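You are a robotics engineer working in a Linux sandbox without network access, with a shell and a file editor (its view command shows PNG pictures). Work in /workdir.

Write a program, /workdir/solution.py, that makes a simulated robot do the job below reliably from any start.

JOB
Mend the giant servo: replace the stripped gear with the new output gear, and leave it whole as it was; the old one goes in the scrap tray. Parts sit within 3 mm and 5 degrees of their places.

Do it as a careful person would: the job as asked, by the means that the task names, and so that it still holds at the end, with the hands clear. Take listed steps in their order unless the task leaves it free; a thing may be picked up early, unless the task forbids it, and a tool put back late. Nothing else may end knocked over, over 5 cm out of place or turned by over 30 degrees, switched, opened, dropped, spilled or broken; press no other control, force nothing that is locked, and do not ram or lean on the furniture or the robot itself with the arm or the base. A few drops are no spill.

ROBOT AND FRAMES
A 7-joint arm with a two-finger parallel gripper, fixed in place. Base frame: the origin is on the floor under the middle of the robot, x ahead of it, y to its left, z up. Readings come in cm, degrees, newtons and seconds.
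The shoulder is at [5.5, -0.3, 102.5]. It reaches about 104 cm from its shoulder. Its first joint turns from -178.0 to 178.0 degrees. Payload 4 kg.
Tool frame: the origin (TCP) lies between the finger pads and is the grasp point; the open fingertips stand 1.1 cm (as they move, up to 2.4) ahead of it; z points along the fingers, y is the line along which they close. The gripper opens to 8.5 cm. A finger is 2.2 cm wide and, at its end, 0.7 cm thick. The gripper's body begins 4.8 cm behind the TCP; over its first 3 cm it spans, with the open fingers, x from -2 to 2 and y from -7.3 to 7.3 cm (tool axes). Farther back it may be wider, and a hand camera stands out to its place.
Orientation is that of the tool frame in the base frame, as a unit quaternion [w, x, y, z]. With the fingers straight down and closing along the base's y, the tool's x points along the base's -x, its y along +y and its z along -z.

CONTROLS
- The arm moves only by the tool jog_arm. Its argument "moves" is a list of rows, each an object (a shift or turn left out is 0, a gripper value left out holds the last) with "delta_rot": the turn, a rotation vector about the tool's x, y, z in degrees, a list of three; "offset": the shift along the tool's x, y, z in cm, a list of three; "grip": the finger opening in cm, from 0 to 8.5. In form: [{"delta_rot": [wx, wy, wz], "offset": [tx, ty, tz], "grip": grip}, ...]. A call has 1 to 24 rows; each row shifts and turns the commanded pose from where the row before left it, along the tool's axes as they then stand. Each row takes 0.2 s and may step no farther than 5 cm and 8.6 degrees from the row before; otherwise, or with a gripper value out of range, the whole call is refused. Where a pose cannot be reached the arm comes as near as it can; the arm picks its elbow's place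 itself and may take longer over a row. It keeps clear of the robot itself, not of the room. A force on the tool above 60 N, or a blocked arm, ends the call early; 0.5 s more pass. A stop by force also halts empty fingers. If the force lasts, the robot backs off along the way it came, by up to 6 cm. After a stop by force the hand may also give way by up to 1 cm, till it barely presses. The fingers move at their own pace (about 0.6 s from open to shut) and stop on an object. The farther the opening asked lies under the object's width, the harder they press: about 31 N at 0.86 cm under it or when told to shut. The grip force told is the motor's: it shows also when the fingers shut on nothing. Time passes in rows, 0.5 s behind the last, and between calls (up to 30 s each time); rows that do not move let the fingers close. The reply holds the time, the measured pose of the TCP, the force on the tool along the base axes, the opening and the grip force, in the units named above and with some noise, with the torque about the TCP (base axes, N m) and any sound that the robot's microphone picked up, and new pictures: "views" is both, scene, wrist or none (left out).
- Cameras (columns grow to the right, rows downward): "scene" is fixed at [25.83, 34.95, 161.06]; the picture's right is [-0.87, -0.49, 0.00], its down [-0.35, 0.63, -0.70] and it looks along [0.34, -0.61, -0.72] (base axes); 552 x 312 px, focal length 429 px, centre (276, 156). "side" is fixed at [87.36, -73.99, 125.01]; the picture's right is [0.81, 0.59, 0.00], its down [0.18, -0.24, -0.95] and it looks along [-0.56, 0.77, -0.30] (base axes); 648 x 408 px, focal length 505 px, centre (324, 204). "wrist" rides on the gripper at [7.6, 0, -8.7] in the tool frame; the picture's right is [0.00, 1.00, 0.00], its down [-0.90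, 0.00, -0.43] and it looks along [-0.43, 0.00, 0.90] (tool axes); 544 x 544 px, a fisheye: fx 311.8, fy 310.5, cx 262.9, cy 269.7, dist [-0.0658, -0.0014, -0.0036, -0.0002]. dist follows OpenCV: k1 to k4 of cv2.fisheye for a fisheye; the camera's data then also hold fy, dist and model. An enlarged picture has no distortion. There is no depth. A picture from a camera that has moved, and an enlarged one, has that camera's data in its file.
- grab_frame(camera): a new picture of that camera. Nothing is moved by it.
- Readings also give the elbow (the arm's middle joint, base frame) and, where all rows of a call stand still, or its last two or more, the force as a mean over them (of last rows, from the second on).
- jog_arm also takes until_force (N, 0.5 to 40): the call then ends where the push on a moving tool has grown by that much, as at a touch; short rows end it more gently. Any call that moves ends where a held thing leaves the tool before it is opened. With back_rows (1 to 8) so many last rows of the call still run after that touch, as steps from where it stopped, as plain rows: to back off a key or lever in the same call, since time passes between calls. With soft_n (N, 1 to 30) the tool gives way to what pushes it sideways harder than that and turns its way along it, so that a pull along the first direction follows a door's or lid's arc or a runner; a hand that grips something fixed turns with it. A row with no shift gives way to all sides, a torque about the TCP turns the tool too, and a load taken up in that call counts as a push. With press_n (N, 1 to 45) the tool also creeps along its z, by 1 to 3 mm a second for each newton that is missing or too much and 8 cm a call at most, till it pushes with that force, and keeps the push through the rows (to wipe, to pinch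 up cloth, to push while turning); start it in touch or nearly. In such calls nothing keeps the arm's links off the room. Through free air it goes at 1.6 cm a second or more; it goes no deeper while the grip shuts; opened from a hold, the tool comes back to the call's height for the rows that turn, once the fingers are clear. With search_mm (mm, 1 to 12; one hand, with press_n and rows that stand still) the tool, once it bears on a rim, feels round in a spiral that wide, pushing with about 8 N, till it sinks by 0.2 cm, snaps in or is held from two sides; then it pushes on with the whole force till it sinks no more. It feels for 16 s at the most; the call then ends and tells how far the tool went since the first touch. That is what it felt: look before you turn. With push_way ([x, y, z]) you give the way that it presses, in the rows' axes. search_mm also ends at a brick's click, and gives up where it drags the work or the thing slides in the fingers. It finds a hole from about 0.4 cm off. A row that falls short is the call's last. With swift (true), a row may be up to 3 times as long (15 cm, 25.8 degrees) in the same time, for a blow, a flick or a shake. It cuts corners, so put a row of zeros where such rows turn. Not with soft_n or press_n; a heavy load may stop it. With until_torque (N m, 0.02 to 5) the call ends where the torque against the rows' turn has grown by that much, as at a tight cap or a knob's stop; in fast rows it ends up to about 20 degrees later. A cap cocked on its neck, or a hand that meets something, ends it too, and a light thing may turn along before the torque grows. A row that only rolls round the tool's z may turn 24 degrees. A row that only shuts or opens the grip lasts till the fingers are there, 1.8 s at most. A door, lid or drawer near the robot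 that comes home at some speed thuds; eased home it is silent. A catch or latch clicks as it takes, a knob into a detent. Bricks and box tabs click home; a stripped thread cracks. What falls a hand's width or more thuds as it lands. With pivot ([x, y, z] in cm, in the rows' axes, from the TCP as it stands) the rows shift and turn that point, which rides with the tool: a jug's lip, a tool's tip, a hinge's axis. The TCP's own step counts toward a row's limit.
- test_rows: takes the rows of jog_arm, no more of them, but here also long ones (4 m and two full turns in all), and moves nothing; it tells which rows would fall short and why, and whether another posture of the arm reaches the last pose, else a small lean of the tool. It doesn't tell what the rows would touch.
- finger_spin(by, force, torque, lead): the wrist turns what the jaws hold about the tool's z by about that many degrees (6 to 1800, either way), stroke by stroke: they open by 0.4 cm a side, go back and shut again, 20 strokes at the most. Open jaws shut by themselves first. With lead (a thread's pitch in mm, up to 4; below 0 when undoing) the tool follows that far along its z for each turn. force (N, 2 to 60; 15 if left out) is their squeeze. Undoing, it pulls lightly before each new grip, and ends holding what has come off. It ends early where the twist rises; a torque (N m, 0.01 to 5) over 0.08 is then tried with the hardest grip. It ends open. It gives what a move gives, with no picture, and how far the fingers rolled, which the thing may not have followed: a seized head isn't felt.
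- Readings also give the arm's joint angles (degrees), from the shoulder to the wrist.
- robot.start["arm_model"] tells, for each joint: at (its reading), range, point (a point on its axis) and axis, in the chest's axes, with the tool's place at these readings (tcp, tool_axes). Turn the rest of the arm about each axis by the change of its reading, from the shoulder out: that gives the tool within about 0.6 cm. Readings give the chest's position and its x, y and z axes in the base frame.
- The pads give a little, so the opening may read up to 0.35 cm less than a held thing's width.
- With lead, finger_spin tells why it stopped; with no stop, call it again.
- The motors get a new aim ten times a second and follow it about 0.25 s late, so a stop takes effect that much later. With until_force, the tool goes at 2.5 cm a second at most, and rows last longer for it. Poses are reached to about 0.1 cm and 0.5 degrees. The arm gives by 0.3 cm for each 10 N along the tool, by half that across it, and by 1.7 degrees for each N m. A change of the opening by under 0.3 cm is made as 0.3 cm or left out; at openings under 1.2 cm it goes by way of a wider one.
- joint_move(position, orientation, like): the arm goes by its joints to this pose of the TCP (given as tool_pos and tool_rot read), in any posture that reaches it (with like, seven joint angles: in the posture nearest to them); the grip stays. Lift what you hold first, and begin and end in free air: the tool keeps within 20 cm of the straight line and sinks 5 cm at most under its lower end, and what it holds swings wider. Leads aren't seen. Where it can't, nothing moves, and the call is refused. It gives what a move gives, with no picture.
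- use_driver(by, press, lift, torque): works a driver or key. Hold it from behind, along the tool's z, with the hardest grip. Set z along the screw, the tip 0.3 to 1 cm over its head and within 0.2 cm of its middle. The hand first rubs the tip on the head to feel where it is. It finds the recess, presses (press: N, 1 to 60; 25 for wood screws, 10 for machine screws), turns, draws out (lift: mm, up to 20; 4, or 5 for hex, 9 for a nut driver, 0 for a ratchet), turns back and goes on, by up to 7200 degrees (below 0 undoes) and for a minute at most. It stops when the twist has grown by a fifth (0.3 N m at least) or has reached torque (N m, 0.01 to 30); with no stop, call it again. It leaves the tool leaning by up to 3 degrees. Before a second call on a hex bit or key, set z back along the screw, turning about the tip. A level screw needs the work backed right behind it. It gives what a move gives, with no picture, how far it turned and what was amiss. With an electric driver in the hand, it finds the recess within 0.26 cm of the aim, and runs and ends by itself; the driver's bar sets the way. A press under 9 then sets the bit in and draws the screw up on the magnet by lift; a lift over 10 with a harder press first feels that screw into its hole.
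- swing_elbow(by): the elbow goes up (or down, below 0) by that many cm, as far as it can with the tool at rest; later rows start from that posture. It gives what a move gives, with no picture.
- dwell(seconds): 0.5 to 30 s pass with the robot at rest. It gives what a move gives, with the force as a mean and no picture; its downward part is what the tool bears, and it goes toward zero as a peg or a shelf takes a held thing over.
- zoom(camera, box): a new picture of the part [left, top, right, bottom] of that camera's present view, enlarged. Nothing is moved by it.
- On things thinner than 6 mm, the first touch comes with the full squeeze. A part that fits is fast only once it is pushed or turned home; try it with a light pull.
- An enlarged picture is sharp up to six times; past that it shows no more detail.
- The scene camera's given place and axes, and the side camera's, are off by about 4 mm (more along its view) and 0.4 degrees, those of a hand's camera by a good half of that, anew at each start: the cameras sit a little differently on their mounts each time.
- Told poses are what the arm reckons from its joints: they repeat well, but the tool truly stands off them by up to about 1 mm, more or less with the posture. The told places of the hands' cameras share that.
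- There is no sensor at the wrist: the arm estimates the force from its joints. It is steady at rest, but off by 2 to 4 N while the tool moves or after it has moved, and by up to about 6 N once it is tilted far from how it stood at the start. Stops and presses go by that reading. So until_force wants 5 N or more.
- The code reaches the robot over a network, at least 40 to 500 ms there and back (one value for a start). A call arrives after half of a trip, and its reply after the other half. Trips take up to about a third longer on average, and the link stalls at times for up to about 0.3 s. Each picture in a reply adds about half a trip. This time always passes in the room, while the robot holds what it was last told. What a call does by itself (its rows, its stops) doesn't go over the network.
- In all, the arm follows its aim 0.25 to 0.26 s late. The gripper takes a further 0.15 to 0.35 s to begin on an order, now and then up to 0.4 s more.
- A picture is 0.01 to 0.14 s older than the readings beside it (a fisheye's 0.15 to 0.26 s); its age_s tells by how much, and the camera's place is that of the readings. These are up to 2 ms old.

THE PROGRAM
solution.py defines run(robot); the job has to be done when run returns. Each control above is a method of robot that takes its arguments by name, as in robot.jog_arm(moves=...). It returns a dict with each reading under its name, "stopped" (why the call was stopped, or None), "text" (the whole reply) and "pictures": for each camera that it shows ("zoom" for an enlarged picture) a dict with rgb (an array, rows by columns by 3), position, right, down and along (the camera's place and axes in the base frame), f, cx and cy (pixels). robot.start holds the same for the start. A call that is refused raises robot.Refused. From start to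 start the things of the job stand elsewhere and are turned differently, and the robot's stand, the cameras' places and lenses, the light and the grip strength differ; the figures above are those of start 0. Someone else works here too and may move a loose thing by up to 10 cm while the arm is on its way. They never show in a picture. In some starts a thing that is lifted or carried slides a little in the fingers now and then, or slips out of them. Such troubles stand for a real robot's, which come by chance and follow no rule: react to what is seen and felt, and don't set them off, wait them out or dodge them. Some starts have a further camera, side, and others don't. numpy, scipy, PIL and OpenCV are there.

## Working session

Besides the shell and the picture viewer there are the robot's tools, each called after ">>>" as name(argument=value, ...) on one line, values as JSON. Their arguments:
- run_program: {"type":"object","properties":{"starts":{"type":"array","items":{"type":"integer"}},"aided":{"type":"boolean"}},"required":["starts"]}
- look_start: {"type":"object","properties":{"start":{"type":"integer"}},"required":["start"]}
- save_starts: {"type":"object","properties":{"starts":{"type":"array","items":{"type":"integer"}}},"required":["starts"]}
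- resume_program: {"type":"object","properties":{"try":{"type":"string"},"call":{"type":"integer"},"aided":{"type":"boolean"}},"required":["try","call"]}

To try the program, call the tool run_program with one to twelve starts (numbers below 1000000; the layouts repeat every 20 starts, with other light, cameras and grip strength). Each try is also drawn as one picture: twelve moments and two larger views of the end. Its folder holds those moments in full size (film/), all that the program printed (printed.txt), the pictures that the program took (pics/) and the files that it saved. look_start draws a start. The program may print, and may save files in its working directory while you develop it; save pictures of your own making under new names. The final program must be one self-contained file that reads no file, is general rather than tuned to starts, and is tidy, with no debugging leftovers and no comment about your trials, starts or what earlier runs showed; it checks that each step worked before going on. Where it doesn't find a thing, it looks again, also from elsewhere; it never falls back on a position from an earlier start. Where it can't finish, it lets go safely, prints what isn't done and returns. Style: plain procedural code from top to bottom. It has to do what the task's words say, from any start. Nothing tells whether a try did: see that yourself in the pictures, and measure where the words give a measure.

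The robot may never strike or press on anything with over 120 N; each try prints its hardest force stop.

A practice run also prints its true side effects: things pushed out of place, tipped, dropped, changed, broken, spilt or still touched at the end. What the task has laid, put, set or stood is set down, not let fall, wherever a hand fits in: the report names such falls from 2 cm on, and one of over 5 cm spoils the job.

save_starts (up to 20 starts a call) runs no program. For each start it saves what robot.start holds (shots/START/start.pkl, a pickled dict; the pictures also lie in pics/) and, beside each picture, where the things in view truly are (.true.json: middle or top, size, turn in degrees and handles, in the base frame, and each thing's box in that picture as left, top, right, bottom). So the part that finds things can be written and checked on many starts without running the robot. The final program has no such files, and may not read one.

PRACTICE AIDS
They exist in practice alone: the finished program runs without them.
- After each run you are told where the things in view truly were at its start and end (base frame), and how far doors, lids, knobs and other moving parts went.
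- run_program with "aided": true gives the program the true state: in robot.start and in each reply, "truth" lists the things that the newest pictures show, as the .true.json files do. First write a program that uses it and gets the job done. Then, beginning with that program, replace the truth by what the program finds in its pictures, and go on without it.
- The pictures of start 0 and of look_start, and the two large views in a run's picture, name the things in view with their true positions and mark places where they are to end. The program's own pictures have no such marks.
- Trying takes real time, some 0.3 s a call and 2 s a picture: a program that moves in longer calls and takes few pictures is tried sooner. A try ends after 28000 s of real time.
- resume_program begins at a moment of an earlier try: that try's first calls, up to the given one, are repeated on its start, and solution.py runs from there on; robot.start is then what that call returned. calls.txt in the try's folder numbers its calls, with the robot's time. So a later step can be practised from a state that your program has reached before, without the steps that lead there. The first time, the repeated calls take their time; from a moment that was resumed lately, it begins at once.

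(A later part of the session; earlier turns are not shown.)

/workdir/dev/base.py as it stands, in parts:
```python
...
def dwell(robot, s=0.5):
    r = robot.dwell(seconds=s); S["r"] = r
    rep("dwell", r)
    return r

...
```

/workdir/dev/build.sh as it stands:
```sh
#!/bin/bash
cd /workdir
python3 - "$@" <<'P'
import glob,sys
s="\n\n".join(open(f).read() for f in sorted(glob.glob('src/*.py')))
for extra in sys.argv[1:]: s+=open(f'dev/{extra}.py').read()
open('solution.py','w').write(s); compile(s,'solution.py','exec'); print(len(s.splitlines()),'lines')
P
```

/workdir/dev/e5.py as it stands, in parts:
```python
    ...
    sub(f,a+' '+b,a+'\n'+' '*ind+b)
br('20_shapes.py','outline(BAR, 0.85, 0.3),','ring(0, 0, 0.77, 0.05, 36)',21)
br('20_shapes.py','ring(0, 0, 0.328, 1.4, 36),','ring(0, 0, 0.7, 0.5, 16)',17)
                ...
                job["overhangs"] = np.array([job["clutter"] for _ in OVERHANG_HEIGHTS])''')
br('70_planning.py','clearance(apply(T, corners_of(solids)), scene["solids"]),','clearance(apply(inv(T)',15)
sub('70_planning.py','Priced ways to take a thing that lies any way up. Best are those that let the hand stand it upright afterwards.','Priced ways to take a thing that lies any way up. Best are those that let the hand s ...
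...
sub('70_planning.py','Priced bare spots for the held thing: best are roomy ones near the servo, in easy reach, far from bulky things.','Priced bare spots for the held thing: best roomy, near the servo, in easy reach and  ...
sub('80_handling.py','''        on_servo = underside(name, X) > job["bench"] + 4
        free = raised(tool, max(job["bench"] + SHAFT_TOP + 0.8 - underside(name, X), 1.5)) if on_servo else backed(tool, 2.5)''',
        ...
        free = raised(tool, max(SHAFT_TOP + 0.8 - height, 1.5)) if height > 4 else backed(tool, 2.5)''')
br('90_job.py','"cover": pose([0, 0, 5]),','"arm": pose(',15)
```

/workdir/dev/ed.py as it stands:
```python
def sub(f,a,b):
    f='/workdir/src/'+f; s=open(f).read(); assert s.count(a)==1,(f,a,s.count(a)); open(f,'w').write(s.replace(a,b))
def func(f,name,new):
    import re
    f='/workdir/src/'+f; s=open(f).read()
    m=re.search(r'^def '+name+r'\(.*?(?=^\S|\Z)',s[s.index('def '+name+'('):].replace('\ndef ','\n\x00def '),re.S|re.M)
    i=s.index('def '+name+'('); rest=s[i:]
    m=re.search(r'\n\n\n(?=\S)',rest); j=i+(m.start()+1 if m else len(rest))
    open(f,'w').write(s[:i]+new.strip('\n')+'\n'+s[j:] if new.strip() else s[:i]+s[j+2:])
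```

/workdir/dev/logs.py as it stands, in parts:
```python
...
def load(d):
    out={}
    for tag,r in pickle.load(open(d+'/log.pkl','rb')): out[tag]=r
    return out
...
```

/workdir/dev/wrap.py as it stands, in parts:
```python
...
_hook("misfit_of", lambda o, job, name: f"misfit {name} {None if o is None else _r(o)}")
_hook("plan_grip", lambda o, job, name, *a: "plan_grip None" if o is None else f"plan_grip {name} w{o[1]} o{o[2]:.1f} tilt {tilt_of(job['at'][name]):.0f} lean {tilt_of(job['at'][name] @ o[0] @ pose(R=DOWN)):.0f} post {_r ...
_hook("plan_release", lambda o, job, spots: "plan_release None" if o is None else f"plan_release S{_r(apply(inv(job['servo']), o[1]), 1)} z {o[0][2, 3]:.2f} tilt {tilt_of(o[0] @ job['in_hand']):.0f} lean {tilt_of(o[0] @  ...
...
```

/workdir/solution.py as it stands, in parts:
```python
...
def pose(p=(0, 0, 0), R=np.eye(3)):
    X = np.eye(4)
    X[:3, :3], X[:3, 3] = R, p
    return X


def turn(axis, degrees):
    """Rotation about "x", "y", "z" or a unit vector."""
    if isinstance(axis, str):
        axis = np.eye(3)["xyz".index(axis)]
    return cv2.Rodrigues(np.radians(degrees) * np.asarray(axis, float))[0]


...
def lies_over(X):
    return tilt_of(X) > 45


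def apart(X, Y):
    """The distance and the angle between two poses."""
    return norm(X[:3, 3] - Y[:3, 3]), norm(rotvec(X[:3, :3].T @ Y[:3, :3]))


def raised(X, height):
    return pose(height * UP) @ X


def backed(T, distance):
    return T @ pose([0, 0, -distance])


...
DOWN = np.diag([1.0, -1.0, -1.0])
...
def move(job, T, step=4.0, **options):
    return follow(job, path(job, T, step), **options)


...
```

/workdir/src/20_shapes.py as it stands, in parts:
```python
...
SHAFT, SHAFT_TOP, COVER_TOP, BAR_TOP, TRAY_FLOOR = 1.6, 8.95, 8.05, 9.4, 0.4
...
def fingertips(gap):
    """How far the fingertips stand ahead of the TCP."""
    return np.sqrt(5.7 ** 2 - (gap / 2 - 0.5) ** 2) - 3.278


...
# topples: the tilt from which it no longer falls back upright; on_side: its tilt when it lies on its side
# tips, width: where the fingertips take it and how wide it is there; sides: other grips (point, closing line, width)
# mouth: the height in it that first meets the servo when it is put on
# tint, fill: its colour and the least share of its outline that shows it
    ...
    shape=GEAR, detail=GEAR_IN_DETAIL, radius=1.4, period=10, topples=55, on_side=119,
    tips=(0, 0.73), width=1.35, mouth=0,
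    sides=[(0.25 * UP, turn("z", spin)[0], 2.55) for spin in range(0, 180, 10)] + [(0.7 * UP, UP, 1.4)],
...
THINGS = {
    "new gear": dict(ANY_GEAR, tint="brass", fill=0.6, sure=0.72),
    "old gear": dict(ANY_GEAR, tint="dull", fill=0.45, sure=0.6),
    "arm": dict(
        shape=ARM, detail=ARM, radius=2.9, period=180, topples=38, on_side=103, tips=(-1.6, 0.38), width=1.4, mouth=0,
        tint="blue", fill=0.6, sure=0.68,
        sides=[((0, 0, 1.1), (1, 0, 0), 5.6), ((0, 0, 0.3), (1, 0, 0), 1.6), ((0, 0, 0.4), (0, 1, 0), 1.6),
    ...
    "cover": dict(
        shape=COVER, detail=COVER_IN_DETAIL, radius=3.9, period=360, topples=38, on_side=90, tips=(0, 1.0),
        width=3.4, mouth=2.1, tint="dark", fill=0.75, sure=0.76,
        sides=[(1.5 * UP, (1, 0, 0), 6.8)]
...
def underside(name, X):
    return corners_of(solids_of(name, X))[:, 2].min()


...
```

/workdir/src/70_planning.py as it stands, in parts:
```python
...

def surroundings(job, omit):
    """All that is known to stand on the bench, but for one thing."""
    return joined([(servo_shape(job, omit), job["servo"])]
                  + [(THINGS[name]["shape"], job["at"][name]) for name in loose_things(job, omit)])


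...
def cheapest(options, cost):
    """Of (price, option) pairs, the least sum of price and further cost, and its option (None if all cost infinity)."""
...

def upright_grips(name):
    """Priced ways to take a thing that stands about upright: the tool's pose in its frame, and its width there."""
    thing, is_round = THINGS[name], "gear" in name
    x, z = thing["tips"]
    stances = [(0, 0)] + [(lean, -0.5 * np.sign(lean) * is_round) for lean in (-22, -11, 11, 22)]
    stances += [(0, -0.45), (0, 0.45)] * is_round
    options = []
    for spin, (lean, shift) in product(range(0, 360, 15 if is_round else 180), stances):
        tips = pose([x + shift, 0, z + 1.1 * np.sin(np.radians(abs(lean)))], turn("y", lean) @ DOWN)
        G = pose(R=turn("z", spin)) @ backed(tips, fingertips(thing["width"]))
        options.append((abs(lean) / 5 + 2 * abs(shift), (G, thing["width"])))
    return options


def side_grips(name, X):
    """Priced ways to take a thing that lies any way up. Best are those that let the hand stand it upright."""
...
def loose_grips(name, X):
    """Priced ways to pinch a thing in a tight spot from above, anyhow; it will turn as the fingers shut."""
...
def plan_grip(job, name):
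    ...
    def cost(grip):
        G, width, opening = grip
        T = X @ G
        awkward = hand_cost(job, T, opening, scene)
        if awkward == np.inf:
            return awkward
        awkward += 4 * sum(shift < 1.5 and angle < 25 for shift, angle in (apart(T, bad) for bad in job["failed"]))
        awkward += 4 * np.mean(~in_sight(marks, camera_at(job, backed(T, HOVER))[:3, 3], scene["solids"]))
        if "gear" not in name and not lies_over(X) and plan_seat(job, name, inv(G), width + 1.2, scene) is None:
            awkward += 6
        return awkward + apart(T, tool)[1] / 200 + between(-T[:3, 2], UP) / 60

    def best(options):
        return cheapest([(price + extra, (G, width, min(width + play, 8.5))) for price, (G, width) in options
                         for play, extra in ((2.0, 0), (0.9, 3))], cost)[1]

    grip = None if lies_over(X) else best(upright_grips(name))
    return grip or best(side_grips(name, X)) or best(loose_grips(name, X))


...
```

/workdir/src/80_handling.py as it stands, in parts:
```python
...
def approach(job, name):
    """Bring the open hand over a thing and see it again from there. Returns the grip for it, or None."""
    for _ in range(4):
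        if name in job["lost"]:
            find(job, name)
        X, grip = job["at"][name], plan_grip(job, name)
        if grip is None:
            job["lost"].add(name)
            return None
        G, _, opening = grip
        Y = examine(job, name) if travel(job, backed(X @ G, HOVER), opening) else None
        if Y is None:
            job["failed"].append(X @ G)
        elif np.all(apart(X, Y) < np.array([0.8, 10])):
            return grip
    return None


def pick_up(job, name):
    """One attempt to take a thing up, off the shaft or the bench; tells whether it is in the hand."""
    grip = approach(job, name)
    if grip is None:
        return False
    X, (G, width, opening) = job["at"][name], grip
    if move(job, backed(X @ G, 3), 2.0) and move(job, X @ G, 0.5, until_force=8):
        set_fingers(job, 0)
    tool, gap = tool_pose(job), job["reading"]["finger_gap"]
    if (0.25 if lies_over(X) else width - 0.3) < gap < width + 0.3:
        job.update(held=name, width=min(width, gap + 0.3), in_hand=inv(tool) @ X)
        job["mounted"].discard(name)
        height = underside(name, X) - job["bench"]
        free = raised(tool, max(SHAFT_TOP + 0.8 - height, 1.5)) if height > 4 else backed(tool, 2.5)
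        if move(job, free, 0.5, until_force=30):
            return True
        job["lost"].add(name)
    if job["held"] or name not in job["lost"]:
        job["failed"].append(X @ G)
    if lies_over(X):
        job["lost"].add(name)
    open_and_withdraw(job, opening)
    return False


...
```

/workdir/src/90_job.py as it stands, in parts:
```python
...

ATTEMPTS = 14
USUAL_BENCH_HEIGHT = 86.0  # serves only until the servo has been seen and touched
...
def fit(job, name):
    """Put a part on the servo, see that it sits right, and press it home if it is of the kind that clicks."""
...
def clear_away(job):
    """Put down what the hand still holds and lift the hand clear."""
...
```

View /workdir/dev/s.png

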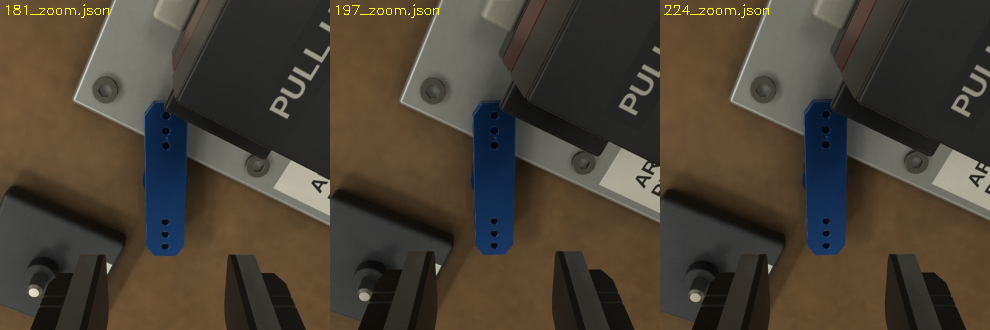

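```bash
cd /workdir && cat > dev/e6.py <<'E'
from ed import *
sub('20_shapes.py','''# tips, width: where the fingertips take it and how wide it is there; sides: other grips (point, closing line, width)
''','''# tips, width: where the fingertips take it when it stands (x, z; the best first) and how wide it is there
# sides: the grips on it when it lies any way up (point, closing line, width)
''')
sub('20_shapes.py','tips=(0, 0.73)','tips=[(0, 0.73)]')
sub('20_shapes.py','''on_side=103, tips=(-1.6, 0.38), width=1.4, mouth=0,
        tint="blue"''','''on_side=103,
        tips=[(-1.6, 0.38), (-1.6, 0.85), (-2.4, 0.6)], width=1.4, mouth=0, tint="blue"''')
sub('20_shapes.py','''on_side=90, tips=(0, 1.0),
        width=3.4,''','''on_side=90,
        tips=[(0, 1.0), (0, 2.0), (-2.2, 1.5)], width=3.4,''')
func('70_planning.py','upright_grips','''
def upright_grips(name, X):
    """Priced ways to take a thing that stands about upright: the tool's pose in its frame, and its width there."""
    thing, is_round, options = THINGS[name], "gear" in name, []
    if lies_over(X):
        return options
    stances = [(0, 0)] + [(lean, -0.5 * np.sign(lean) * is_round) for lean in (-22, -11, 11, 22)]
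    stances += [(0, -0.45), (0, 0.45)] * is_round
    spins = range(0, 360, 15 if is_round else 180)
    for (rank, (x, z)), spin, (lean, shift) in product(enumerate(thing["tips"]), spins, stances):
        tips = pose([x + shift, 0, z + 1.1 * np.sin(np.radians(abs(lean)))], turn("y", lean) @ DOWN)
        G = pose(R=turn("z", spin)) @ backed(tips, fingertips(thing["width"]))
        options.append((3.5 * rank + abs(lean) / 5 + 2 * abs(shift), (G, thing["width"])))
    return options
''')
sub('70_planning.py','''    spins = range(0, 360, 15 if is_round else 180)
    for (rank, (x, z)), spin, (lean, shift) in product(enumerate(thing["tips"]), spins, stances):
''','''    yaws = range(0, 360, 15 if is_round else 180)
    for (rank, (x, z)), yaw, (lean, shift) in product(enumerate(thing["tips"]), yaws, stances):
''')
sub('70_planning.py','''pose(R=turn("z", spin)) @ backed(tips''','''pose(R=turn("z", yaw)) @ backed(tips''')
sub('70_planning.py','''        awkward += 4 * sum(shift < 1.5 and angle < 25 for shift, angle in (apart(T, bad) for bad in job["failed"]))
''','''        for bad, bad_opening in job["failed"]:
            shift, angle = apart(T, bad)
            awkward += 3 * (shift < 1.5 and angle < 25) + 5 * (shift < 0.3 and angle < 6 and opening == bad_opening)
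''')
sub('70_planning.py','''    def best(options):
        return cheapest([(price + extra, (G, width, min(width + play, 8.5))) for price, (G, width) in options
                         for play, extra in ((2.0, 0), (0.9, 3))], cost)[1]

    grip = None if lies_over(X) else best(upright_grips(name))
    return grip or best(side_grips(name, X)) or best(loose_grips(name, X))
''','''    # After a few failures another kind of grip gets its turn.
    kinds = [upright_grips, side_grips, loose_grips]
    first = 0 if on_servo(job, name, X) else len(job["failed"]) // 4 % len(kinds)
    for kind in kinds[first:] + kinds[:first]:
        grip = cheapest([(price + extra, (G, width, min(width + play, 8.5))) for price, (G, width) in kind(name, X)
                         for play, extra in ((2.0, 0), (0.9, 3))], cost)[1]
        if grip:
            return grip
    return None
''')
sub('70_planning.py','''def surroundings(job, omit):''','''def on_servo(job, name, X):
    return underside(name, X) > job["bench"] + 4


def surroundings(job, omit):''')
sub('80_handling.py','''        if Y is None:
            job["failed"].append(X @ G)''','''        if Y is None:
            job["failed"].append((X @ G, opening))''')
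sub('80_handling.py','''        job["failed"].append(X @ G)''','''        job["failed"].append((X @ G, opening))''')
sub('80_handling.py','''        height = underside(name, X) - job["bench"]
        free = raised(tool, max(SHAFT_TOP + 0.8 - height, 1.5)) if height > 4 else backed(tool, 2.5)
        if move(job, free, 0.5, until_force=30):
''','''        off_shaft = raised(tool, max(job["bench"] + SHAFT_TOP + 0.8 - underside(name, X), 1.5))
        if move(job, off_shaft if on_servo(job, name, X) else backed(tool, 2.5), 0.5, until_force=30):
            job["failed"] = []
''')
sub('90_job.py','ATTEMPTS = 14','ATTEMPTS = 18')
E
cd dev && python3 e6.py && cd .. && dev/build.sh wrap && awk 'length>120 && NR<1540 {print NR": "$0}' solution.py | head -3; grep -n "plan_grip" dev/wrap.py | cut -c1-80; sed -i 's/f"plan_grip {name} w{o\[1\]}/f"plan_grip {name} G{_r(o[0][:3, 3], 1)} w{o[1]}/' dev/wrap.py; dev/build.sh wrap
```

```text
1619 lines
64:_hook("plan_grip", lambda o, job, name, *a: "plan_grip None" if o is None els
1619 lines
```

>>> run_program(starts=[102], aided=true)

```text
start 102: the program ran to its end; ended at 387 s after 190 calls; force stops 0; side effects: none; picture: runs/020_start102/film.png
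truly, at the start (base frame, cm): output gear middle [52.0, 20.5, 86.7], turned -44.0 degrees; gear cover middle [54.0, 2.5, 92.5], turned -90.0 degrees; output arm middle [54.0, 0.9, 94.7], turned -90.0 degrees; scrap tray top [56.5, -11.0, 86.4], turned -90.0 degrees; vice jaw middle [40.0, -28.0, 93.0], slid to 0.0 (shut 0.0, open 8.0); vice screw bar middle [32.5, -28.0, 90.6], turned to 0.0 degrees (shut 0.0, open -200.0); scrap tray middle [56.5, -11.0, 87.0], turned -90.0 degrees; flux brush middle [68.8, -11.5, 86.4], turned 90.0 degrees; soldering iron middle [77.7, -21.0, 90.3], turned -90.0 degrees
truly, at the end (base frame, cm): output gear middle [54.0, 0.9, 93.0], turned -3.0 degrees; gear cover middle [54.0, 2.5, 92.5], turned -90.0 degrees; output arm middle [54.0, 0.9, 94.7], turned -91.0 degrees; stripped gear middle [56.4, -11.3, 87.1], turned -123.0 degrees; scrap tray top [56.5, -11.0, 86.4], turned -90.0 degrees; scrap tray middle [56.5, -11.0, 87.0], turned -90.0 degrees; flux brush middle [68.8, -11.5, 86.4], turned 90.0 degrees; bench scale tare button middle [68.9, -2.0, 87.9], slid to -0.0 (shut 0.0, open 0.2); soldering iron middle [77.7, -21.0, 90.3], turned -90.0 degrees; vice jaw middle [40.0, -28.0, 93.0], slid to 0.0 (shut 0.0, open 8.0); green splitter board middle [75.0, -11.0, 86.7], turned -90.0 degrees; iron stand middle [77.5, -21.0, 88.6], turned -90.0 degrees; bench scale middle [77.5, 3.5, 86.9], turned -90.0 degrees; solder reel middle [74.5, -29.8, 87.2], turned -70.0 degrees; spare part peg middle [56.5, 15.0, 87.2], turned -90.0 degrees; vice screw bar middle [32.5, -28.0, 90.6], turned to 0.0 degrees (shut 0.0, open -200.0)
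truly, parts that move: vice jaw slides from 0 (shut) to 80 (open) mm: 0 at the start, 0 to 0 on the way, 0 at the end; vice screw bar turns from 0 (shut) to -200 (open) degrees: 0 at the start, 0 to 0 on the way, 0 at the end; bench scale tare button slides from 0 (shut) to 2 (open) mm: -0 at the start, -0 to -0 on the way, -0 at the end; servo horn turns from -62 (shut) to 62 (open) degrees: 20 at the start, 20 to 20 on the way, 20 at the end; aileron trim knob turns from -90 (shut) to 90 (open) degrees: -0 at the start, -0 to -0 on the way, -0 at the end; tester knob turns from -120 (shut) to 120 (open) degrees: -0 at the start, -0 to -0 on the way, -0 at the end; tester switch turns from -12 (shut) to 12 (open) degrees: -12 at the start, -12 to -12 on the way, -12 at the end; aileron stick turns from 0 (shut) to 25 (open) degrees: 0 at the start, 0 to 0 on the way, 0 at the end
The servo is mended and closed, and the stripped gear is in the scrap tray.
```

```bash
cd /workdir && python3 dev/sum2.py 020 | cut -c1-140; sed -n 140,150p runs/019_start102/calls.txt | tr '\n' ';'; cat > dev/resume.py <<'E'


# ======== development only: carry on with the last step from a resumed moment
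def _run(robot):
    job = _S["job"] = _pk.load(open("/workdir/runs/020_start102/log.pkl", "rb"))["job"]
    job.update(robot=robot, lens=robot.grab_frame(camera="wrist")["pictures"]["wrist"], reading=robot.dwell(seconds=0.5))
    job["mounted"].discard("arm"); job["lost"].add("arm"); job["failed"] = []
    job["at"]["arm"] = pose([53.9, 9.7, 86], turn("z", -64))
    fit(job, "arm"); clear_away(job)
E
dev/build.sh wrap resume
```

```text
== 020_start102 cpu 71 t 386.7 pics 58 calls 190 j2min 23.3 j3max 52.2 j6max 102.2
   recognise new gear p14 score 0.88 fill 0.94 S[-17.9, -2.0, 0.7] t0 TRUE d[-0.08, -0.11, -0.05] tilt0
140 355.4 s jog_arm;141 357.3 s jog_arm;142 359.1 s jog_arm;143 361.0 s jog_arm;144 362.7 s jog_arm;145 362.9 s zoom;146 363.3 s zoom;147 366.2 s jog_arm;148 367.7 s jog_arm;149 371.8 s jog_arm;150 372.0 s zoom;1628 lines
```

>>> resume_program(try="019_start102", call=147, aided=true)

```text
start 102: the program ran to its end; ended at 514 s after 61 calls; force stops 0; side effects: none; picture: runs/021_start102/film.png
truly, at the start (base frame, cm): output gear middle [52.0, 20.5, 86.7], turned -44.0 degrees; gear cover middle [54.0, 2.5, 92.5], turned -90.0 degrees; output arm middle [54.0, 0.9, 94.7], turned -90.0 degrees; scrap tray top [56.5, -11.0, 86.4], turned -90.0 degrees; vice jaw middle [40.0, -28.0, 93.0], slid to 0.0 (shut 0.0, open 8.0); vice screw bar middle [32.5, -28.0, 90.6], turned to 0.0 degrees (shut 0.0, open -200.0); scrap tray middle [56.5, -11.0, 87.0], turned -90.0 degrees; flux brush middle [68.8, -11.5, 86.4], turned 90.0 degrees; soldering iron middle [77.7, -21.0, 90.3], turned -90.0 degrees
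truly, at the end (base frame, cm): output gear middle [54.0, 0.9, 93.0], turned -123.0 degrees; gear cover middle [54.0, 2.5, 92.5], turned -90.0 degrees; output arm middle [54.0, 0.9, 94.7], turned -89.0 degrees; stripped gear middle [56.4, -10.9, 87.1], turned -64.0 degrees; scrap tray top [56.5, -11.0, 86.4], turned -90.0 degrees; scrap tray middle [56.5, -11.0, 87.0], turned -90.0 degrees; bench scale tare button middle [68.9, -2.0, 87.9], slid to -0.0 (shut 0.0, open 0.2); spare part peg middle [55.9, 14.7, 87.2], turned -90.0 degrees; flux brush middle [68.8, -11.5, 86.4], turned 90.0 degrees; bench scale middle [77.5, 3.5, 86.9], turned -90.0 degrees; test servo lead middle [71.4, 16.8, 86.1]; green splitter board middle [75.0, -11.0, 86.7], turned -90.0 degrees; servo horn middle [71.9, 23.8, 90.1], turned to 20.0 degrees (shut -62.0, open 62.0); soldering iron middle [77.7, -21.0, 90.3], turned -90.0 degrees; vice jaw middle [40.0, -28.0, 93.0], slid to 0.0 (shut 0.0, open 8.0); black test servo middle [71.5, 25.0, 87.9], turned -90.0 degrees
truly, parts that move: vice jaw slides from 0 (shut) to 80 (open) mm: 0 at the start, 0 to 0 on the way, 0 at the end; vice screw bar turns from 0 (shut) to -200 (open) degrees: 0 at the start, 0 to 0 on the way, 0 at the end; bench scale tare button slides from 0 (shut) to 2 (open) mm: -0 at the start, -0 to -0 on the way, -0 at the end; servo horn turns from -62 (shut) to 62 (open) degrees: 20 at the start, 20 to 20 on the way, 20 at the end; aileron trim knob turns from -90 (shut) to 90 (open) degrees: -0 at the start, -0 to -0 on the way, -0 at the end; tester knob turns from -120 (shut) to 120 (open) degrees: -0 at the start, -0 to -0 on the way, -0 at the end; tester switch turns from -12 (shut) to 12 (open) degrees: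 -12 at the start, -12 to -12 on the way, -12 at the end; aileron stick turns from 0 (shut) to 25 (open) degrees: 0 at the start, 0 to 0 on the way, 0 at the end
```

```bash
cd /workdir && cut -c1-150 runs/021_start102/notes.txt | head -40
```

```text
fit arm #2 t367.7
  pick_up arm #2 t367.7
    find arm #2 t367.7
      recognise arm p5 score 0.87 fill 0.91 from [-0.0, -0.1, 0.0] S[-7.2, -0.0, 0.6] t0 TRUE d[-0.02, -0.08, 0.01] dyaw-180 tilt0
    plan_grip arm G[-1.6, 0.0, 2.8] w1.4 o3.4 tilt 0 lean 0 post [51.0, 33.0, 0.0, 54.0, -77.0]
    examine arm p6 share 0.80/0.80 fill 0.94 [53.86, 9.64, 85.93] h-63.7 t1.1 TRUE d[-0.03, -0.06, -0.02] dyaw0 tilt0
    #22 t448.8 [53.24, 11.06, 89.3] F [0.2, 0.6, 0.4] gap 3.44  TOUCH 
  -> pick_up False
  pick_up arm #23 t450.5
    plan_grip arm G[-1.6, 0.0, 2.8] w1.4 o2.3 tilt 1 lean 1 post [52.0, 34.0, 0.0, 56.0, -77.0]
    examine arm p7 share 0.81/0.81 fill 0.94 [53.83, 9.61, 85.97] h-63.7 t2.2 TRUE d[-0.05, -0.08, 0.02] dyaw0 tilt0
    #28 t458.6 [53.31, 11.18, 89.46] F [-1.1, -0.3, 1.3] gap 2.23  TOUCH 
  -> pick_up False
  pick_up arm #29 t460.5
    plan_grip arm G[-1.1, 0.0, 3.0] w1.4 o3.4 tilt 2 lean 11 post [54.0, 36.0, 10.0, 63.0, -66.0]
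    examine arm p8 share 0.81/0.81 fill 0.93 [53.87, 9.65, 85.99] h-63.6 t1.9 TRUE d[-0.01, -0.04, 0.04] dyaw0 tilt0
  grip True p9 share 0.85/0.85 H [1.67, -0.03, 3.05] z[-0.2, -0.0, -0.98] TRUE d[-0.06, -0.01, -0.11] dyaw0 tilt1
  put_on  #37 t473.0
    grip True p10 share 0.34/0.89 H [1.24, 0.02, 3.65] z[0.16, 0.0, -0.99] TRUE d[-0.07, -0.02, -0.05] dyaw-0 tilt21
    servo p11 share 0.76/0.76 shaft [0.01, 0.01, 0.0]
    grip True p12 share 0.82/0.82 H [1.33, 0.04, 3.59] z[0.13, 0.0, -0.99] TRUE d[-0.02, -0.05, -0.04] dyaw0 tilt1
    servo p13 share 0.87/0.87 shaft [0.05, 0.01, -0.02]
    line_up T [52.19, 0.91, 97.44] off [0.0, 0.01]
    #45 t489.2 [52.19, 0.91, 97.58] F [-1.2, -0.3, -0.7] gap 1.4  TOUCH 
  servo p14 share 0.87/0.87 shaft [0.03, 0.0, -0.02]
  examine arm p15 share 0.80/0.80 fill 0.93 [54.0, 0.85, 94.2] h0.0 t0.9 TRUE d[-0.01, -0.04, -0.05] dyaw0 tilt0
  misfit arm [0.03, 0.15, 0.05, 0.9]
  press_home arm #49 t492.4
    #53 t501.9 [53.94, 0.85, 97.89] F [-0.8, 0.9, 0.4] gap 0.0  TOUCH 
    #54 t503.8 [53.93, 0.84, 97.86] F [-3.7, 0.7, 13.5] gap 0.0 14  
    #55 t505.8 [53.93, 0.82, 97.77] F [-4.6, 0.8, 18.3] gap 0.0 18  ['heard: snap']
  servo p16 share 0.78/0.78 shaft [0.03, -0.01, 0.01]
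  examine arm p17 share 0.89/0.89 fill 0.94 [53.97, 0.86, 94.11] h0.7 t0.3 TRUE d[-0.03, -0.04, 0.06] dyaw-0 tilt0
  misfit arm [0.02, 0.03, 0.61, 0.27]
cpu 49 t 513.9 pics 18 calls 61 j2min 16.3 j3max 27.8 j6max 98.1
```

```bash
cd /workdir && cp -r src /tmp/src_v7 && dev/build.sh wrap drop
```

```text
1639 lines
```

>>> run_program(starts=[62,65,66,69,71,76], aided=true)

```text
start 62: the program ran to its end; ended at 1785 s after 509 calls; force stops 0; side effects: giant worn was dropped, not set down; picture: runs/022_start62/film.png
truly, at the start (base frame, cm): output gear middle [52.0, 20.5, 86.7], turned -44.0 degrees; gear cover middle [54.0, 2.5, 92.5], turned -90.0 degrees; output arm middle [54.0, 0.9, 94.7], turned -90.0 degrees; scrap tray top [56.5, -11.0, 86.4], turned -90.0 degrees; spare part peg middle [56.5, 15.0, 87.2], turned -90.0 degrees; servo horn middle [71.9, 23.8, 90.1], turned to 20.0 degrees (shut -62.0, open 62.0); black test servo middle [71.5, 25.0, 87.9], turned -90.0 degrees; test servo lead middle [71.4, 16.8, 86.1]; aileron trim knob middle [73.2, 39.5, 91.0], turned to -0.0 degrees (shut -90.0, open 90.0)
truly, at the end (base frame, cm): output gear middle [54.0, 0.9, 93.0], turned -123.0 degrees; gear cover middle [54.0, 2.5, 92.5], turned -90.0 degrees; output arm middle [54.0, 0.9, 94.7], turned -90.0 degrees; stripped gear middle [54.8, -11.3, 87.3], turned 51.0 degrees; scrap tray top [56.4, -11.1, 86.4], turned -90.0 degrees; scrap tray middle [56.4, -11.1, 87.0], turned -90.0 degrees; flux brush middle [68.8, -11.5, 86.4], turned 90.0 degrees; bench scale tare button middle [68.9, -2.0, 87.9], slid to -0.0 (shut 0.0, open 0.2); soldering iron middle [77.7, -21.0, 90.3], turned -90.0 degrees; vice jaw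 middle [40.0, -28.0, 93.0], slid to 0.0 (shut 0.0, open 8.0); green splitter board middle [75.0, -11.0, 86.7], turned -90.0 degrees; iron stand middle [77.5, -21.0, 88.6], turned -90.0 degrees; bench scale middle [77.5, 3.5, 86.9], turned -90.0 degrees; solder reel middle [74.5, -29.8, 87.2], turned -70.0 degrees; spare part peg middle [56.5, 14.7, 87.2], turned -90.0 degrees; vice screw bar middle [32.5, -28.0, 90.6], turned to 0.0 degrees (shut 0.0, open -200.0)
truly, parts that move: servo horn turns from -62 (shut) to 62 (open) degrees: 20 at the start, 20 to 20 on the way, 20 at the end; aileron trim knob turns from -90 (shut) to 90 (open) degrees: -0 at the start, -0 to -0 on the way, -0 at the end; bench scale tare button slides from 0 (shut) to 2 (open) mm: -0 at the start, -0 to -0 on the way, -0 at the end; vice jaw slides from 0 (shut) to 80 (open) mm: 0 at the start, 0 to 0 on the way, 0 at the end; tester knob turns from -120 (shut) to 120 (open) degrees: -0 at the start, -0 to -0 on the way, -0 at the end; tester switch turns from -12 (shut) to 12 (open) degrees: -12 at the start, -12 to -12 on the way, -12 at the end; aileron stick turns from 0 (shut) to 25 (open) degrees: 0 at the start, 0 to 0 on the way, 0 at the end; vice screw bar turns from 0 (shut) to -200 (open) degrees: 0 at the start, 0 to 0 on the way, 0 at the end
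The servo is mended and closed, and the stripped gear is in the scrap tray.

start 65: the program ran to its end; ended at 906 s after 312 calls; force stops 0; side effects: none; picture: runs/022_start65/film.png
truly, at the start (base frame, cm): output gear middle [56.8, 23.0, 86.7], turned -145.0 degrees; gear cover middle [49.0, 2.5, 92.5], turned -90.0 degrees; output arm middle [49.0, 0.9, 94.7], turned -90.0 degrees; scrap tray top [51.5, -11.0, 86.4], turned -90.0 degrees; vice jaw middle [35.0, -28.0, 93.0], slid to 0.0 (shut 0.0, open 8.0); vice screw bar middle [27.5, -28.0, 90.6], turned to 0.0 degrees (shut 0.0, open -200.0); scrap tray middle [51.5, -11.0, 87.0], turned -90.0 degrees; flux brush middle [63.8, -11.5, 86.4], turned 90.0 degrees; soldering iron middle [72.7, -21.0, 90.3], turned -90.0 degrees; bench scale tare button middle [63.9, -2.0, 87.9], slid to -0.0 (shut 0.0, open 0.2); solder reel middle [69.5, -29.8, 87.2], turned -70.0 degrees; green splitter board middle [70.0, -11.0, 86.7], turned -90.0 degrees; iron stand middle [72.5, -21.0, 88.6], turned -90.0 degrees
truly, at the end (base frame, cm): output gear middle [49.0, 0.9, 93.0], turned 138.0 degrees; gear cover middle [49.0, 2.5, 92.5], turned -90.0 degrees; output arm middle [49.0, 0.9, 94.7], turned 90.0 degrees; stripped gear middle [51.5, -11.1, 87.1], turned -162.0 degrees; scrap tray top [51.5, -11.0, 86.4], turned -90.0 degrees; scrap tray middle [51.5, -11.0, 87.0], turned -90.0 degrees; flux brush middle [63.8, -11.5, 86.4], turned 90.0 degrees; bench scale tare button middle [63.9, -2.0, 87.9], slid to -0.0 (shut 0.0, open 0.2); soldering iron middle [72.7, -21.0, 90.3], turned -90.0 degrees; vice jaw middle [35.0, -28.0, 93.0], slid to 0.0 (shut 0.0, open 8.0); green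 splitter board middle [70.0, -11.0, 86.7], turned -90.0 degrees; iron stand middle [72.5, -21.0, 88.6], turned -90.0 degrees; bench scale middle [72.5, 3.5, 86.9], turned -90.0 degrees; solder reel middle [69.5, -29.8, 87.2], turned -70.0 degrees; spare part peg middle [51.5, 15.0, 87.2], turned -90.0 degrees; vice screw bar middle [27.5, -28.0, 90.6], turned to 0.0 degrees (shut 0.0, open -200.0)
truly, parts that move: vice jaw slides from 0 (shut) to 80 (open) mm: 0 at the start, 0 to 0 on the way, 0 at the end; vice screw bar turns from 0 (shut) to -200 (open) degrees: 0 at the start, 0 to 0 on the way, 0 at the end; bench scale tare button slides from 0 (shut) to 2 (open) mm: -0 at the start, -0 to -0 on the way, -0 at the end; servo horn turns from -62 (shut) to 62 (open) degrees: 20 at the start, 20 to 20 on the way, 20 at the end; aileron trim knob turns from -90 (shut) to 90 (open) degrees: -0 at the start, -0 to -0 on the way, -0 at the end; tester knob turns from -120 (shut) to 120 (open) degrees: -0 at the start, -0 to -0 on the way, -0 at the end; tester switch turns from -12 (shut) to 12 (open) degrees: -12 at the start, -12 to -12 on the way, -12 at the end; aileron stick turns from 0 (shut) to 25 (open) degrees: 0 at the start, 0 to 0 on the way, 0 at the end
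The servo is mended and closed, and the stripped gear is in the scrap tray.

start 66: the program ran to its end; ended at 5146 s after 992 calls; force stops 0; side effects: giant cover on the floor; picture: runs/022_start66/film.png
truly, at the start (base frame, cm): output gear middle [64.9, 7.3, 86.7], turned -83.0 degrees; gear cover middle [64.0, -7.5, 92.5], turned -90.0 degrees; output arm middle [64.0, -9.1, 94.7], turned -90.0 degrees; scrap tray top [66.5, -21.0, 86.4], turned -90.0 degrees
truly, at the end (base frame, cm): output gear middle [64.0, -9.1, 93.0], turned 159.0 degrees; gear cover middle [-15.1, -46.7, 1.7], turned 84.0 degrees; output arm middle [65.6, 16.7, 86.6], turned -91.0 degrees; stripped gear middle [66.6, -20.9, 87.1], turned -168.0 degrees; scrap tray top [66.5, -21.1, 86.4], turned -90.0 degrees; bench scale middle [87.5, -6.5, 86.9], turned -90.0 degrees; test servo plug middle [88.3, 7.5, 86.1], turned -37.0 degrees; test servo lead middle [81.4, 6.9, 86.1]; servo horn middle [81.9, 13.9, 90.1], turned to 20.0 degrees (shut -62.0, open 62.0); tester knob middle [92.3, 14.8, 89.4], turned to -0.0 degrees (shut -120.0, open 120.0); bench scale tare button middle [78.9, -12.0, 87.9], slid to -0.0 (shut 0.0, open 0.2); servo tester middle [93.0, 15.0, 87.7], turned -90.0 degrees; flux jar lid middle [94.5, -20.2, 88.4], turned -90.0 degrees; black test servo middle [81.5, 15.0, 87.9], turned -90.0 degrees; tester switch middle [92.3, 17.9, 88.9], turned to -12.0 degrees (shut -12.0, open 12.0); flux jar middle [94.5, -20.2, 87.2], turned -90.0 degrees
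truly, parts that move: bench scale tare button slides from 0 (shut) to 2 (open) mm: -0 at the start, -0 to -0 on the way, -0 at the end; servo horn turns from -62 (shut) to 62 (open) degrees: 20 at the start, 20 to 20 on the way, 20 at the end; vice jaw slides from 0 (shut) to 80 (open) mm: 0 at the start, 0 to 0 on the way, 0 at the end; aileron trim knob turns from -90 (shut) to 90 (open) degrees: -0 at the start, -0 to -0 on the way, -0 at the end; tester knob turns from -120 (shut) to 120 (open) degrees: -0 at the start, -0 to -0 on the way, -0 at the end; tester switch turns from -12 (shut) to 12 (open) degrees: -12 at the start, -12 to -12 on the way, -12 at the end; aileron stick turns from 0 (shut) to 25 (open) degrees: 0 at the start, 0 to 0 on the way, 0 at the end; transmitter switch turns from -12 (shut) to 12 (open) degrees: -12 at the start, -12 to -12 on the way, -12 at the end
Stopped, because the cover is nowhere to be seen. Not done: put the cover back, put the arm back, see that the stripped gear is still in the tray.

start 69: the program ran to its end; ended at 2252 s after 685 calls; force stops 0; side effects: none; picture: runs/022_start69/film.png
truly, at the start (base frame, cm): output gear middle [56.7, -11.2, 87.3], turned 4.0 degrees; gear cover middle [64.0, -12.5, 92.5], turned -90.0 degrees; output arm middle [64.0, -14.1, 94.7], turned -90.0 degrees; scrap tray top [66.5, -26.0, 86.4], turned -90.0 degrees; spare part peg middle [66.5, 0.0, 87.2], turned -90.0 degrees
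truly, at the end (base frame, cm): output gear middle [64.0, -14.1, 93.0], turned -123.0 degrees; gear cover middle [64.0, -12.5, 92.5], turned -90.0 degrees; output arm middle [64.0, -14.1, 94.7], turned -89.0 degrees; stripped gear middle [66.6, -27.3, 87.1], turned 83.0 degrees; scrap tray top [66.7, -27.3, 86.4], turned -90.0 degrees; scrap tray middle [66.7, -27.3, 87.0], turned -90.0 degrees; flux brush middle [78.8, -26.5, 86.4], turned 90.0 degrees; bench scale tare button middle [78.9, -17.0, 87.9], slid to -0.0 (shut 0.0, open 0.2); soldering iron middle [87.7, -36.0, 90.3], turned -90.0 degrees; vice jaw middle [49.9, -43.0, 93.0], slid to 0.0 (shut 0.0, open 8.0); green splitter board middle [85.0, -26.0, 86.7], turned -90.0 degrees; iron stand middle [87.5, -36.0, 88.6], turned -90.0 degrees; solder reel middle [84.5, -44.8, 87.2], turned -70.0 degrees; bench scale middle [87.5, -11.5, 86.9], turned -90.0 degrees; vice screw bar middle [42.5, -43.0, 90.6], turned to 0.0 degrees (shut 0.0, open -200.0); flux jar lid middle [94.5, -25.2, 88.4], turned -90.0 degrees
truly, parts that move: bench scale tare button slides from 0 (shut) to 2 (open) mm: -0 at the start, -0 to -0 on the way, -0 at the end; vice jaw slides from 0 (shut) to 80 (open) mm: 0 at the start, 0 to 0 on the way, 0 at the end; vice screw bar turns from 0 (shut) to -200 (open) degrees: 0 at the start, 0 to 0 on the way, 0 at the end; servo horn turns from -62 (shut) to 62 (open) degrees: 20 at the start, 20 to 20 on the way, 20 at the end; tester knob turns from -120 (shut) to 120 (open) degrees: -0 at the start, -0 to -0 on the way, -0 at the end; aileron trim knob turns from -90 (shut) to 90 (open) degrees: -0 at the start, -0 to -0 on the way, -0 at the end; tester switch turns from -12 (shut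) to 12 (open) degrees: -12 at the start, -12 to -12 on the way, -12 at the end; aileron stick turns from 0 (shut) to 25 (open) degrees: 0 at the start, 0 to 0 on the way, 0 at the end
The servo is mended and closed, and the stripped gear is in the scrap tray.

start 71: the program ran to its end; ended at 1663 s after 517 calls; force stops 0; side effects: none; picture: runs/022_start71/film.png
truly, at the start (base frame, cm): output gear middle [66.7, 23.6, 86.7], turned -130.0 degrees; gear cover middle [59.0, 2.5, 92.5], turned -90.0 degrees; output arm middle [59.0, 0.9, 94.7], turned -90.0 degrees; scrap tray top [61.5, -11.0, 86.4], turned -90.0 degrees
truly, at the end (base frame, cm): output gear middle [59.0, 0.9, 93.0], turned -124.0 degrees; gear cover middle [59.0, 2.5, 92.5], turned -90.0 degrees; output arm middle [59.0, 0.9, 94.7], turned -90.0 degrees; stripped gear middle [61.9, -10.8, 87.1], turned -121.0 degrees; scrap tray top [61.5, -11.0, 86.4], turned -90.0 degrees; scrap tray middle [61.5, -11.0, 87.0], turned -90.0 degrees; flux brush middle [73.8, -11.5, 86.4], turned 90.0 degrees; bench scale tare button middle [73.9, -2.0, 87.9], slid to -0.0 (shut 0.0, open 0.2); soldering iron middle [82.7, -21.0, 90.3], turned -90.0 degrees; vice jaw middle [45.0, -28.0, 93.0], slid to 0.0 (shut 0.0, open 8.0); green splitter board middle [80.0, -11.0, 86.7], turned -90.0 degrees; iron stand middle [82.5, -21.0, 88.6], turned -90.0 degrees; bench scale middle [82.5, 3.5, 86.9], turned -90.0 degrees; spare part peg middle [61.9, 14.7, 87.2], turned -93.0 degrees; solder reel middle [79.5, -29.8, 87.2], turned -70.0 degrees; flux jar lid middle [89.5, -10.2, 88.4], turned -90.0 degrees
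truly, parts that move: bench scale tare button slides from 0 (shut) to 2 (open) mm: -0 at the start, -0 to -0 on the way, -0 at the end; servo horn turns from -62 (shut) to 62 (open) degrees: 20 at the start, 20 to 20 on the way, 20 at the end; vice jaw slides from 0 (shut) to 80 (open) mm: 0 at the start, 0 to 0 on the way, 0 at the end; aileron trim knob turns from -90 (shut) to 90 (open) degrees: -0 at the start, -0 to -0 on the way, -0 at the end; tester knob turns from -120 (shut) to 120 (open) degrees: -0 at the start, -0 to -0 on the way, -0 at the end; tester switch turns from -12 (shut) to 12 (open) degrees: -12 at the start, -12 to -12 on the way, -12 at the end; aileron stick turns from 0 (shut) to 25 (open) degrees: 0 at the start, 0 to 0 on the way, 0 at the end; transmitter switch turns from -12 (shut) to 12 (open) degrees: -12 at the start, -12 to -12 on the way, -12 at the end
The servo is mended and closed, and the stripped gear is in the scrap tray.

start 76: the program ran to its end; ended at 1727 s after 380 calls; force stops 0; side effects: giant cover on the floor; picture: runs/022_start76/film.png
truly, at the start (base frame, cm): output gear middle [76.3, 9.4, 86.7], turned -86.0 degrees; gear cover middle [69.0, -7.5, 92.5], turned -90.0 degrees; output arm middle [69.0, -9.1, 94.7], turned -90.0 degrees; scrap tray top [67.9, -18.7, 86.4], turned 5.0 degrees
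truly, at the end (base frame, cm): output gear middle [69.0, -9.1, 93.0], turned 97.0 degrees; gear cover middle [65.3, 27.1, 1.5], turned -121.0 degrees; output arm middle [64.2, 6.7, 86.6], turned -14.0 degrees; stripped gear middle [67.9, -18.5, 87.3], turned -140.0 degrees; scrap tray top [67.9, -18.8, 86.4], turned 4.0 degrees; spare part peg middle [71.5, 5.0, 87.2], turned -90.0 degrees; servo horn middle [86.9, 13.9, 90.1], turned to 20.0 degrees (shut -62.0, open 62.0); black test servo middle [86.5, 15.0, 87.9], turned -90.0 degrees; test servo lead middle [86.4, 6.9, 86.1]; scrap tray middle [67.9, -18.8, 87.0], turned 4.0 degrees; bench scale tare button middle [83.9, -12.0, 87.9], slid to -0.0 (shut 0.0, open 0.2); test servo plug middle [93.3, 7.5, 86.1], turned -37.0 degrees; aileron trim knob middle [88.2, 29.5, 91.0], turned to -0.0 degrees (shut -90.0, open 90.0); bench scale middle [92.5, -6.5, 86.9], turned -90.0 degrees; tester knob middle [97.3, 14.8, 89.4], turned to -0.0 degrees (shut -120.0, open 120.0); tester switch middle [97.3, 17.9, 88.9], turned to -12.0 degrees (shut -12.0, open 12.0)
truly, parts that move: bench scale tare button slides from 0 (shut) to 2 (open) mm: -0 at the start, -0 to -0 on the way, -0 at the end; servo horn turns from -62 (shut) to 62 (open) degrees: 20 at the start, 20 to 20 on the way, 20 at the end; vice jaw slides from 0 (shut) to 80 (open) mm: 0 at the start, 0 to 0 on the way, 0 at the end; tester knob turns from -120 (shut) to 120 (open) degrees: -0 at the start, -0 to -0 on the way, -0 at the end; aileron trim knob turns from -90 (shut) to 90 (open) degrees: -0 at the start, -0 to -0 on the way, -0 at the end; tester switch turns from -12 (shut) to 12 (open) degrees: -12 at the start, -12 to -12 on the way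, -12 at the end; aileron stick turns from 0 (shut) to 25 (open) degrees: 0 at the start, 0 to 0 on the way, 0 at the end; vice screw bar turns from 0 (shut) to -200 (open) degrees: 0 at the start, 0 to 0 on the way, 0 at the end
Stopped, because the cover is nowhere to be seen. Not done: put the cover back, put the arm back, see that the stripped gear is still in the tray.
```

```bash
cd /workdir; for s in 66 76; do echo == $s; n=$(grep -n "LOST.*cover" runs/022_start$s/notes.txt | tail -1 | cut -d: -f1); grep -n "LOST" runs/022_start$s/notes.txt | cut -c1-90 | tr '\n' ';'; echo; sed -n "$((n-7)),$((n+1))p" runs/022_start$s/notes.txt | cut -c1-160; tail -1 runs/022_start$s/notes.txt; done
```

```text
== 66
38:  LOST {'old gear'} at S[3.5, 0.5, 14.5] t209.8;64:    LOST {'new gear'} at S[-4.6, 1.9, 13.2] t378.9;102:    LOST {'cover'} at S[3.1, -2.3, 14.9] t633.7;119:    LOST {'cover'} at S[3.9, -10.4, 16.6] t873.9;
    plan_grip cover G[0.0, 0.4, 0.5] w6.8 o8.5 tilt 180 lean 42 post [65.0, 58.0, 20.0, 102.0, -153.0]
    examine cover p86 share - fill -1.00 [51.01, -13.1, 88.99] h116.2 t179.6 TRUE d[-0.09, 0.09, -0.03] dyaw-180 tilt180
  set_aside  #261 t867.9
    plan_release S[-15.7, 4.9, 0.0] z 88.73 tilt 105 lean 33
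    INJECTED DROP
    #263 t871.9 [53.6, -11.33, 102.65] F [1.2, 0.0, -2.1] gap 7.8   ['heard: thud']
    #264 t873.9 [53.6, -11.33, 102.65] F [1.3, 0.2, -2.1] gap 0.0   ['heard: thud']
    LOST {'cover'} at S[3.9, -10.4, 16.6] t873.9
    TRAVEL FAILED [26.73, 103.18] joints [16.2, 48.8, 30.3, 54.2, 13.8, 105.6, -136.9] post [70.0, 62.0, 30.0, 95.0, -67.0]
cpu 4163 t 5146.3 pics 436 calls 992 j2min 10.3 j3max 70.4 j6max 113.4
== 76
21:    LOST {'arm'} at S[-7.8, -2.5, 12.9] t158.8;34:    LOST {'cover'} at S[-9.1, -0.8, 13.4] t242.6;45:  LOST {'old gear'} at S[5.5, -0.4, 14.5] t352.5;69:    LOST {'new gear'} at S[1.7, -0.0, 14.8] t561.7;105:    LOST {'cover'} at S[-28.5, -6.8, 9.4] t847.6;
      recognise cover p73 score 0.93 fill 0.91 from [-0.0, -0.0, 0.1] S[-22.2, -2.8, 1.4] t180 TRUE d[-0.01, -0.0, -0.07] dyaw-179 tilt180
    plan_grip cover G[-1.0, 0.0, 0.6] w3.4 o5.4 tilt 180 lean 48 post [48.0, 42.0, 77.0, 43.0, -126.0]
    examine cover p74 share - fill -1.00 [66.19, 14.7, 88.95] h-29.4 t179.7 TRUE d[-0.01, -0.0, -0.07] dyaw-179 tilt180
  set_aside  #231 t839.0
    plan_release S[-29.9, -7.5, 0.0] z 90.49 tilt 90 lean 42
    INJECTED DROP
    #234 t847.6 [62.15, 21.0, 95.48] F [2.3, -0.4, -1.5] gap 0.0   ['heard: thud']
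    LOST {'cover'} at S[-28.5, -6.8, 9.4] t847.6
    TRAVEL FAILED [2.08, 26.85] joints [14.0, 66.3, 2.5, 15.5, -17.0, 117.2, -72.2] post [68.0, 59.0, 37.0, 97.0, -61.0]
cpu 1059 t 1727.3 pics 147 calls 380 j2min 22.0 j3max 79.8 j6max 118.6
```

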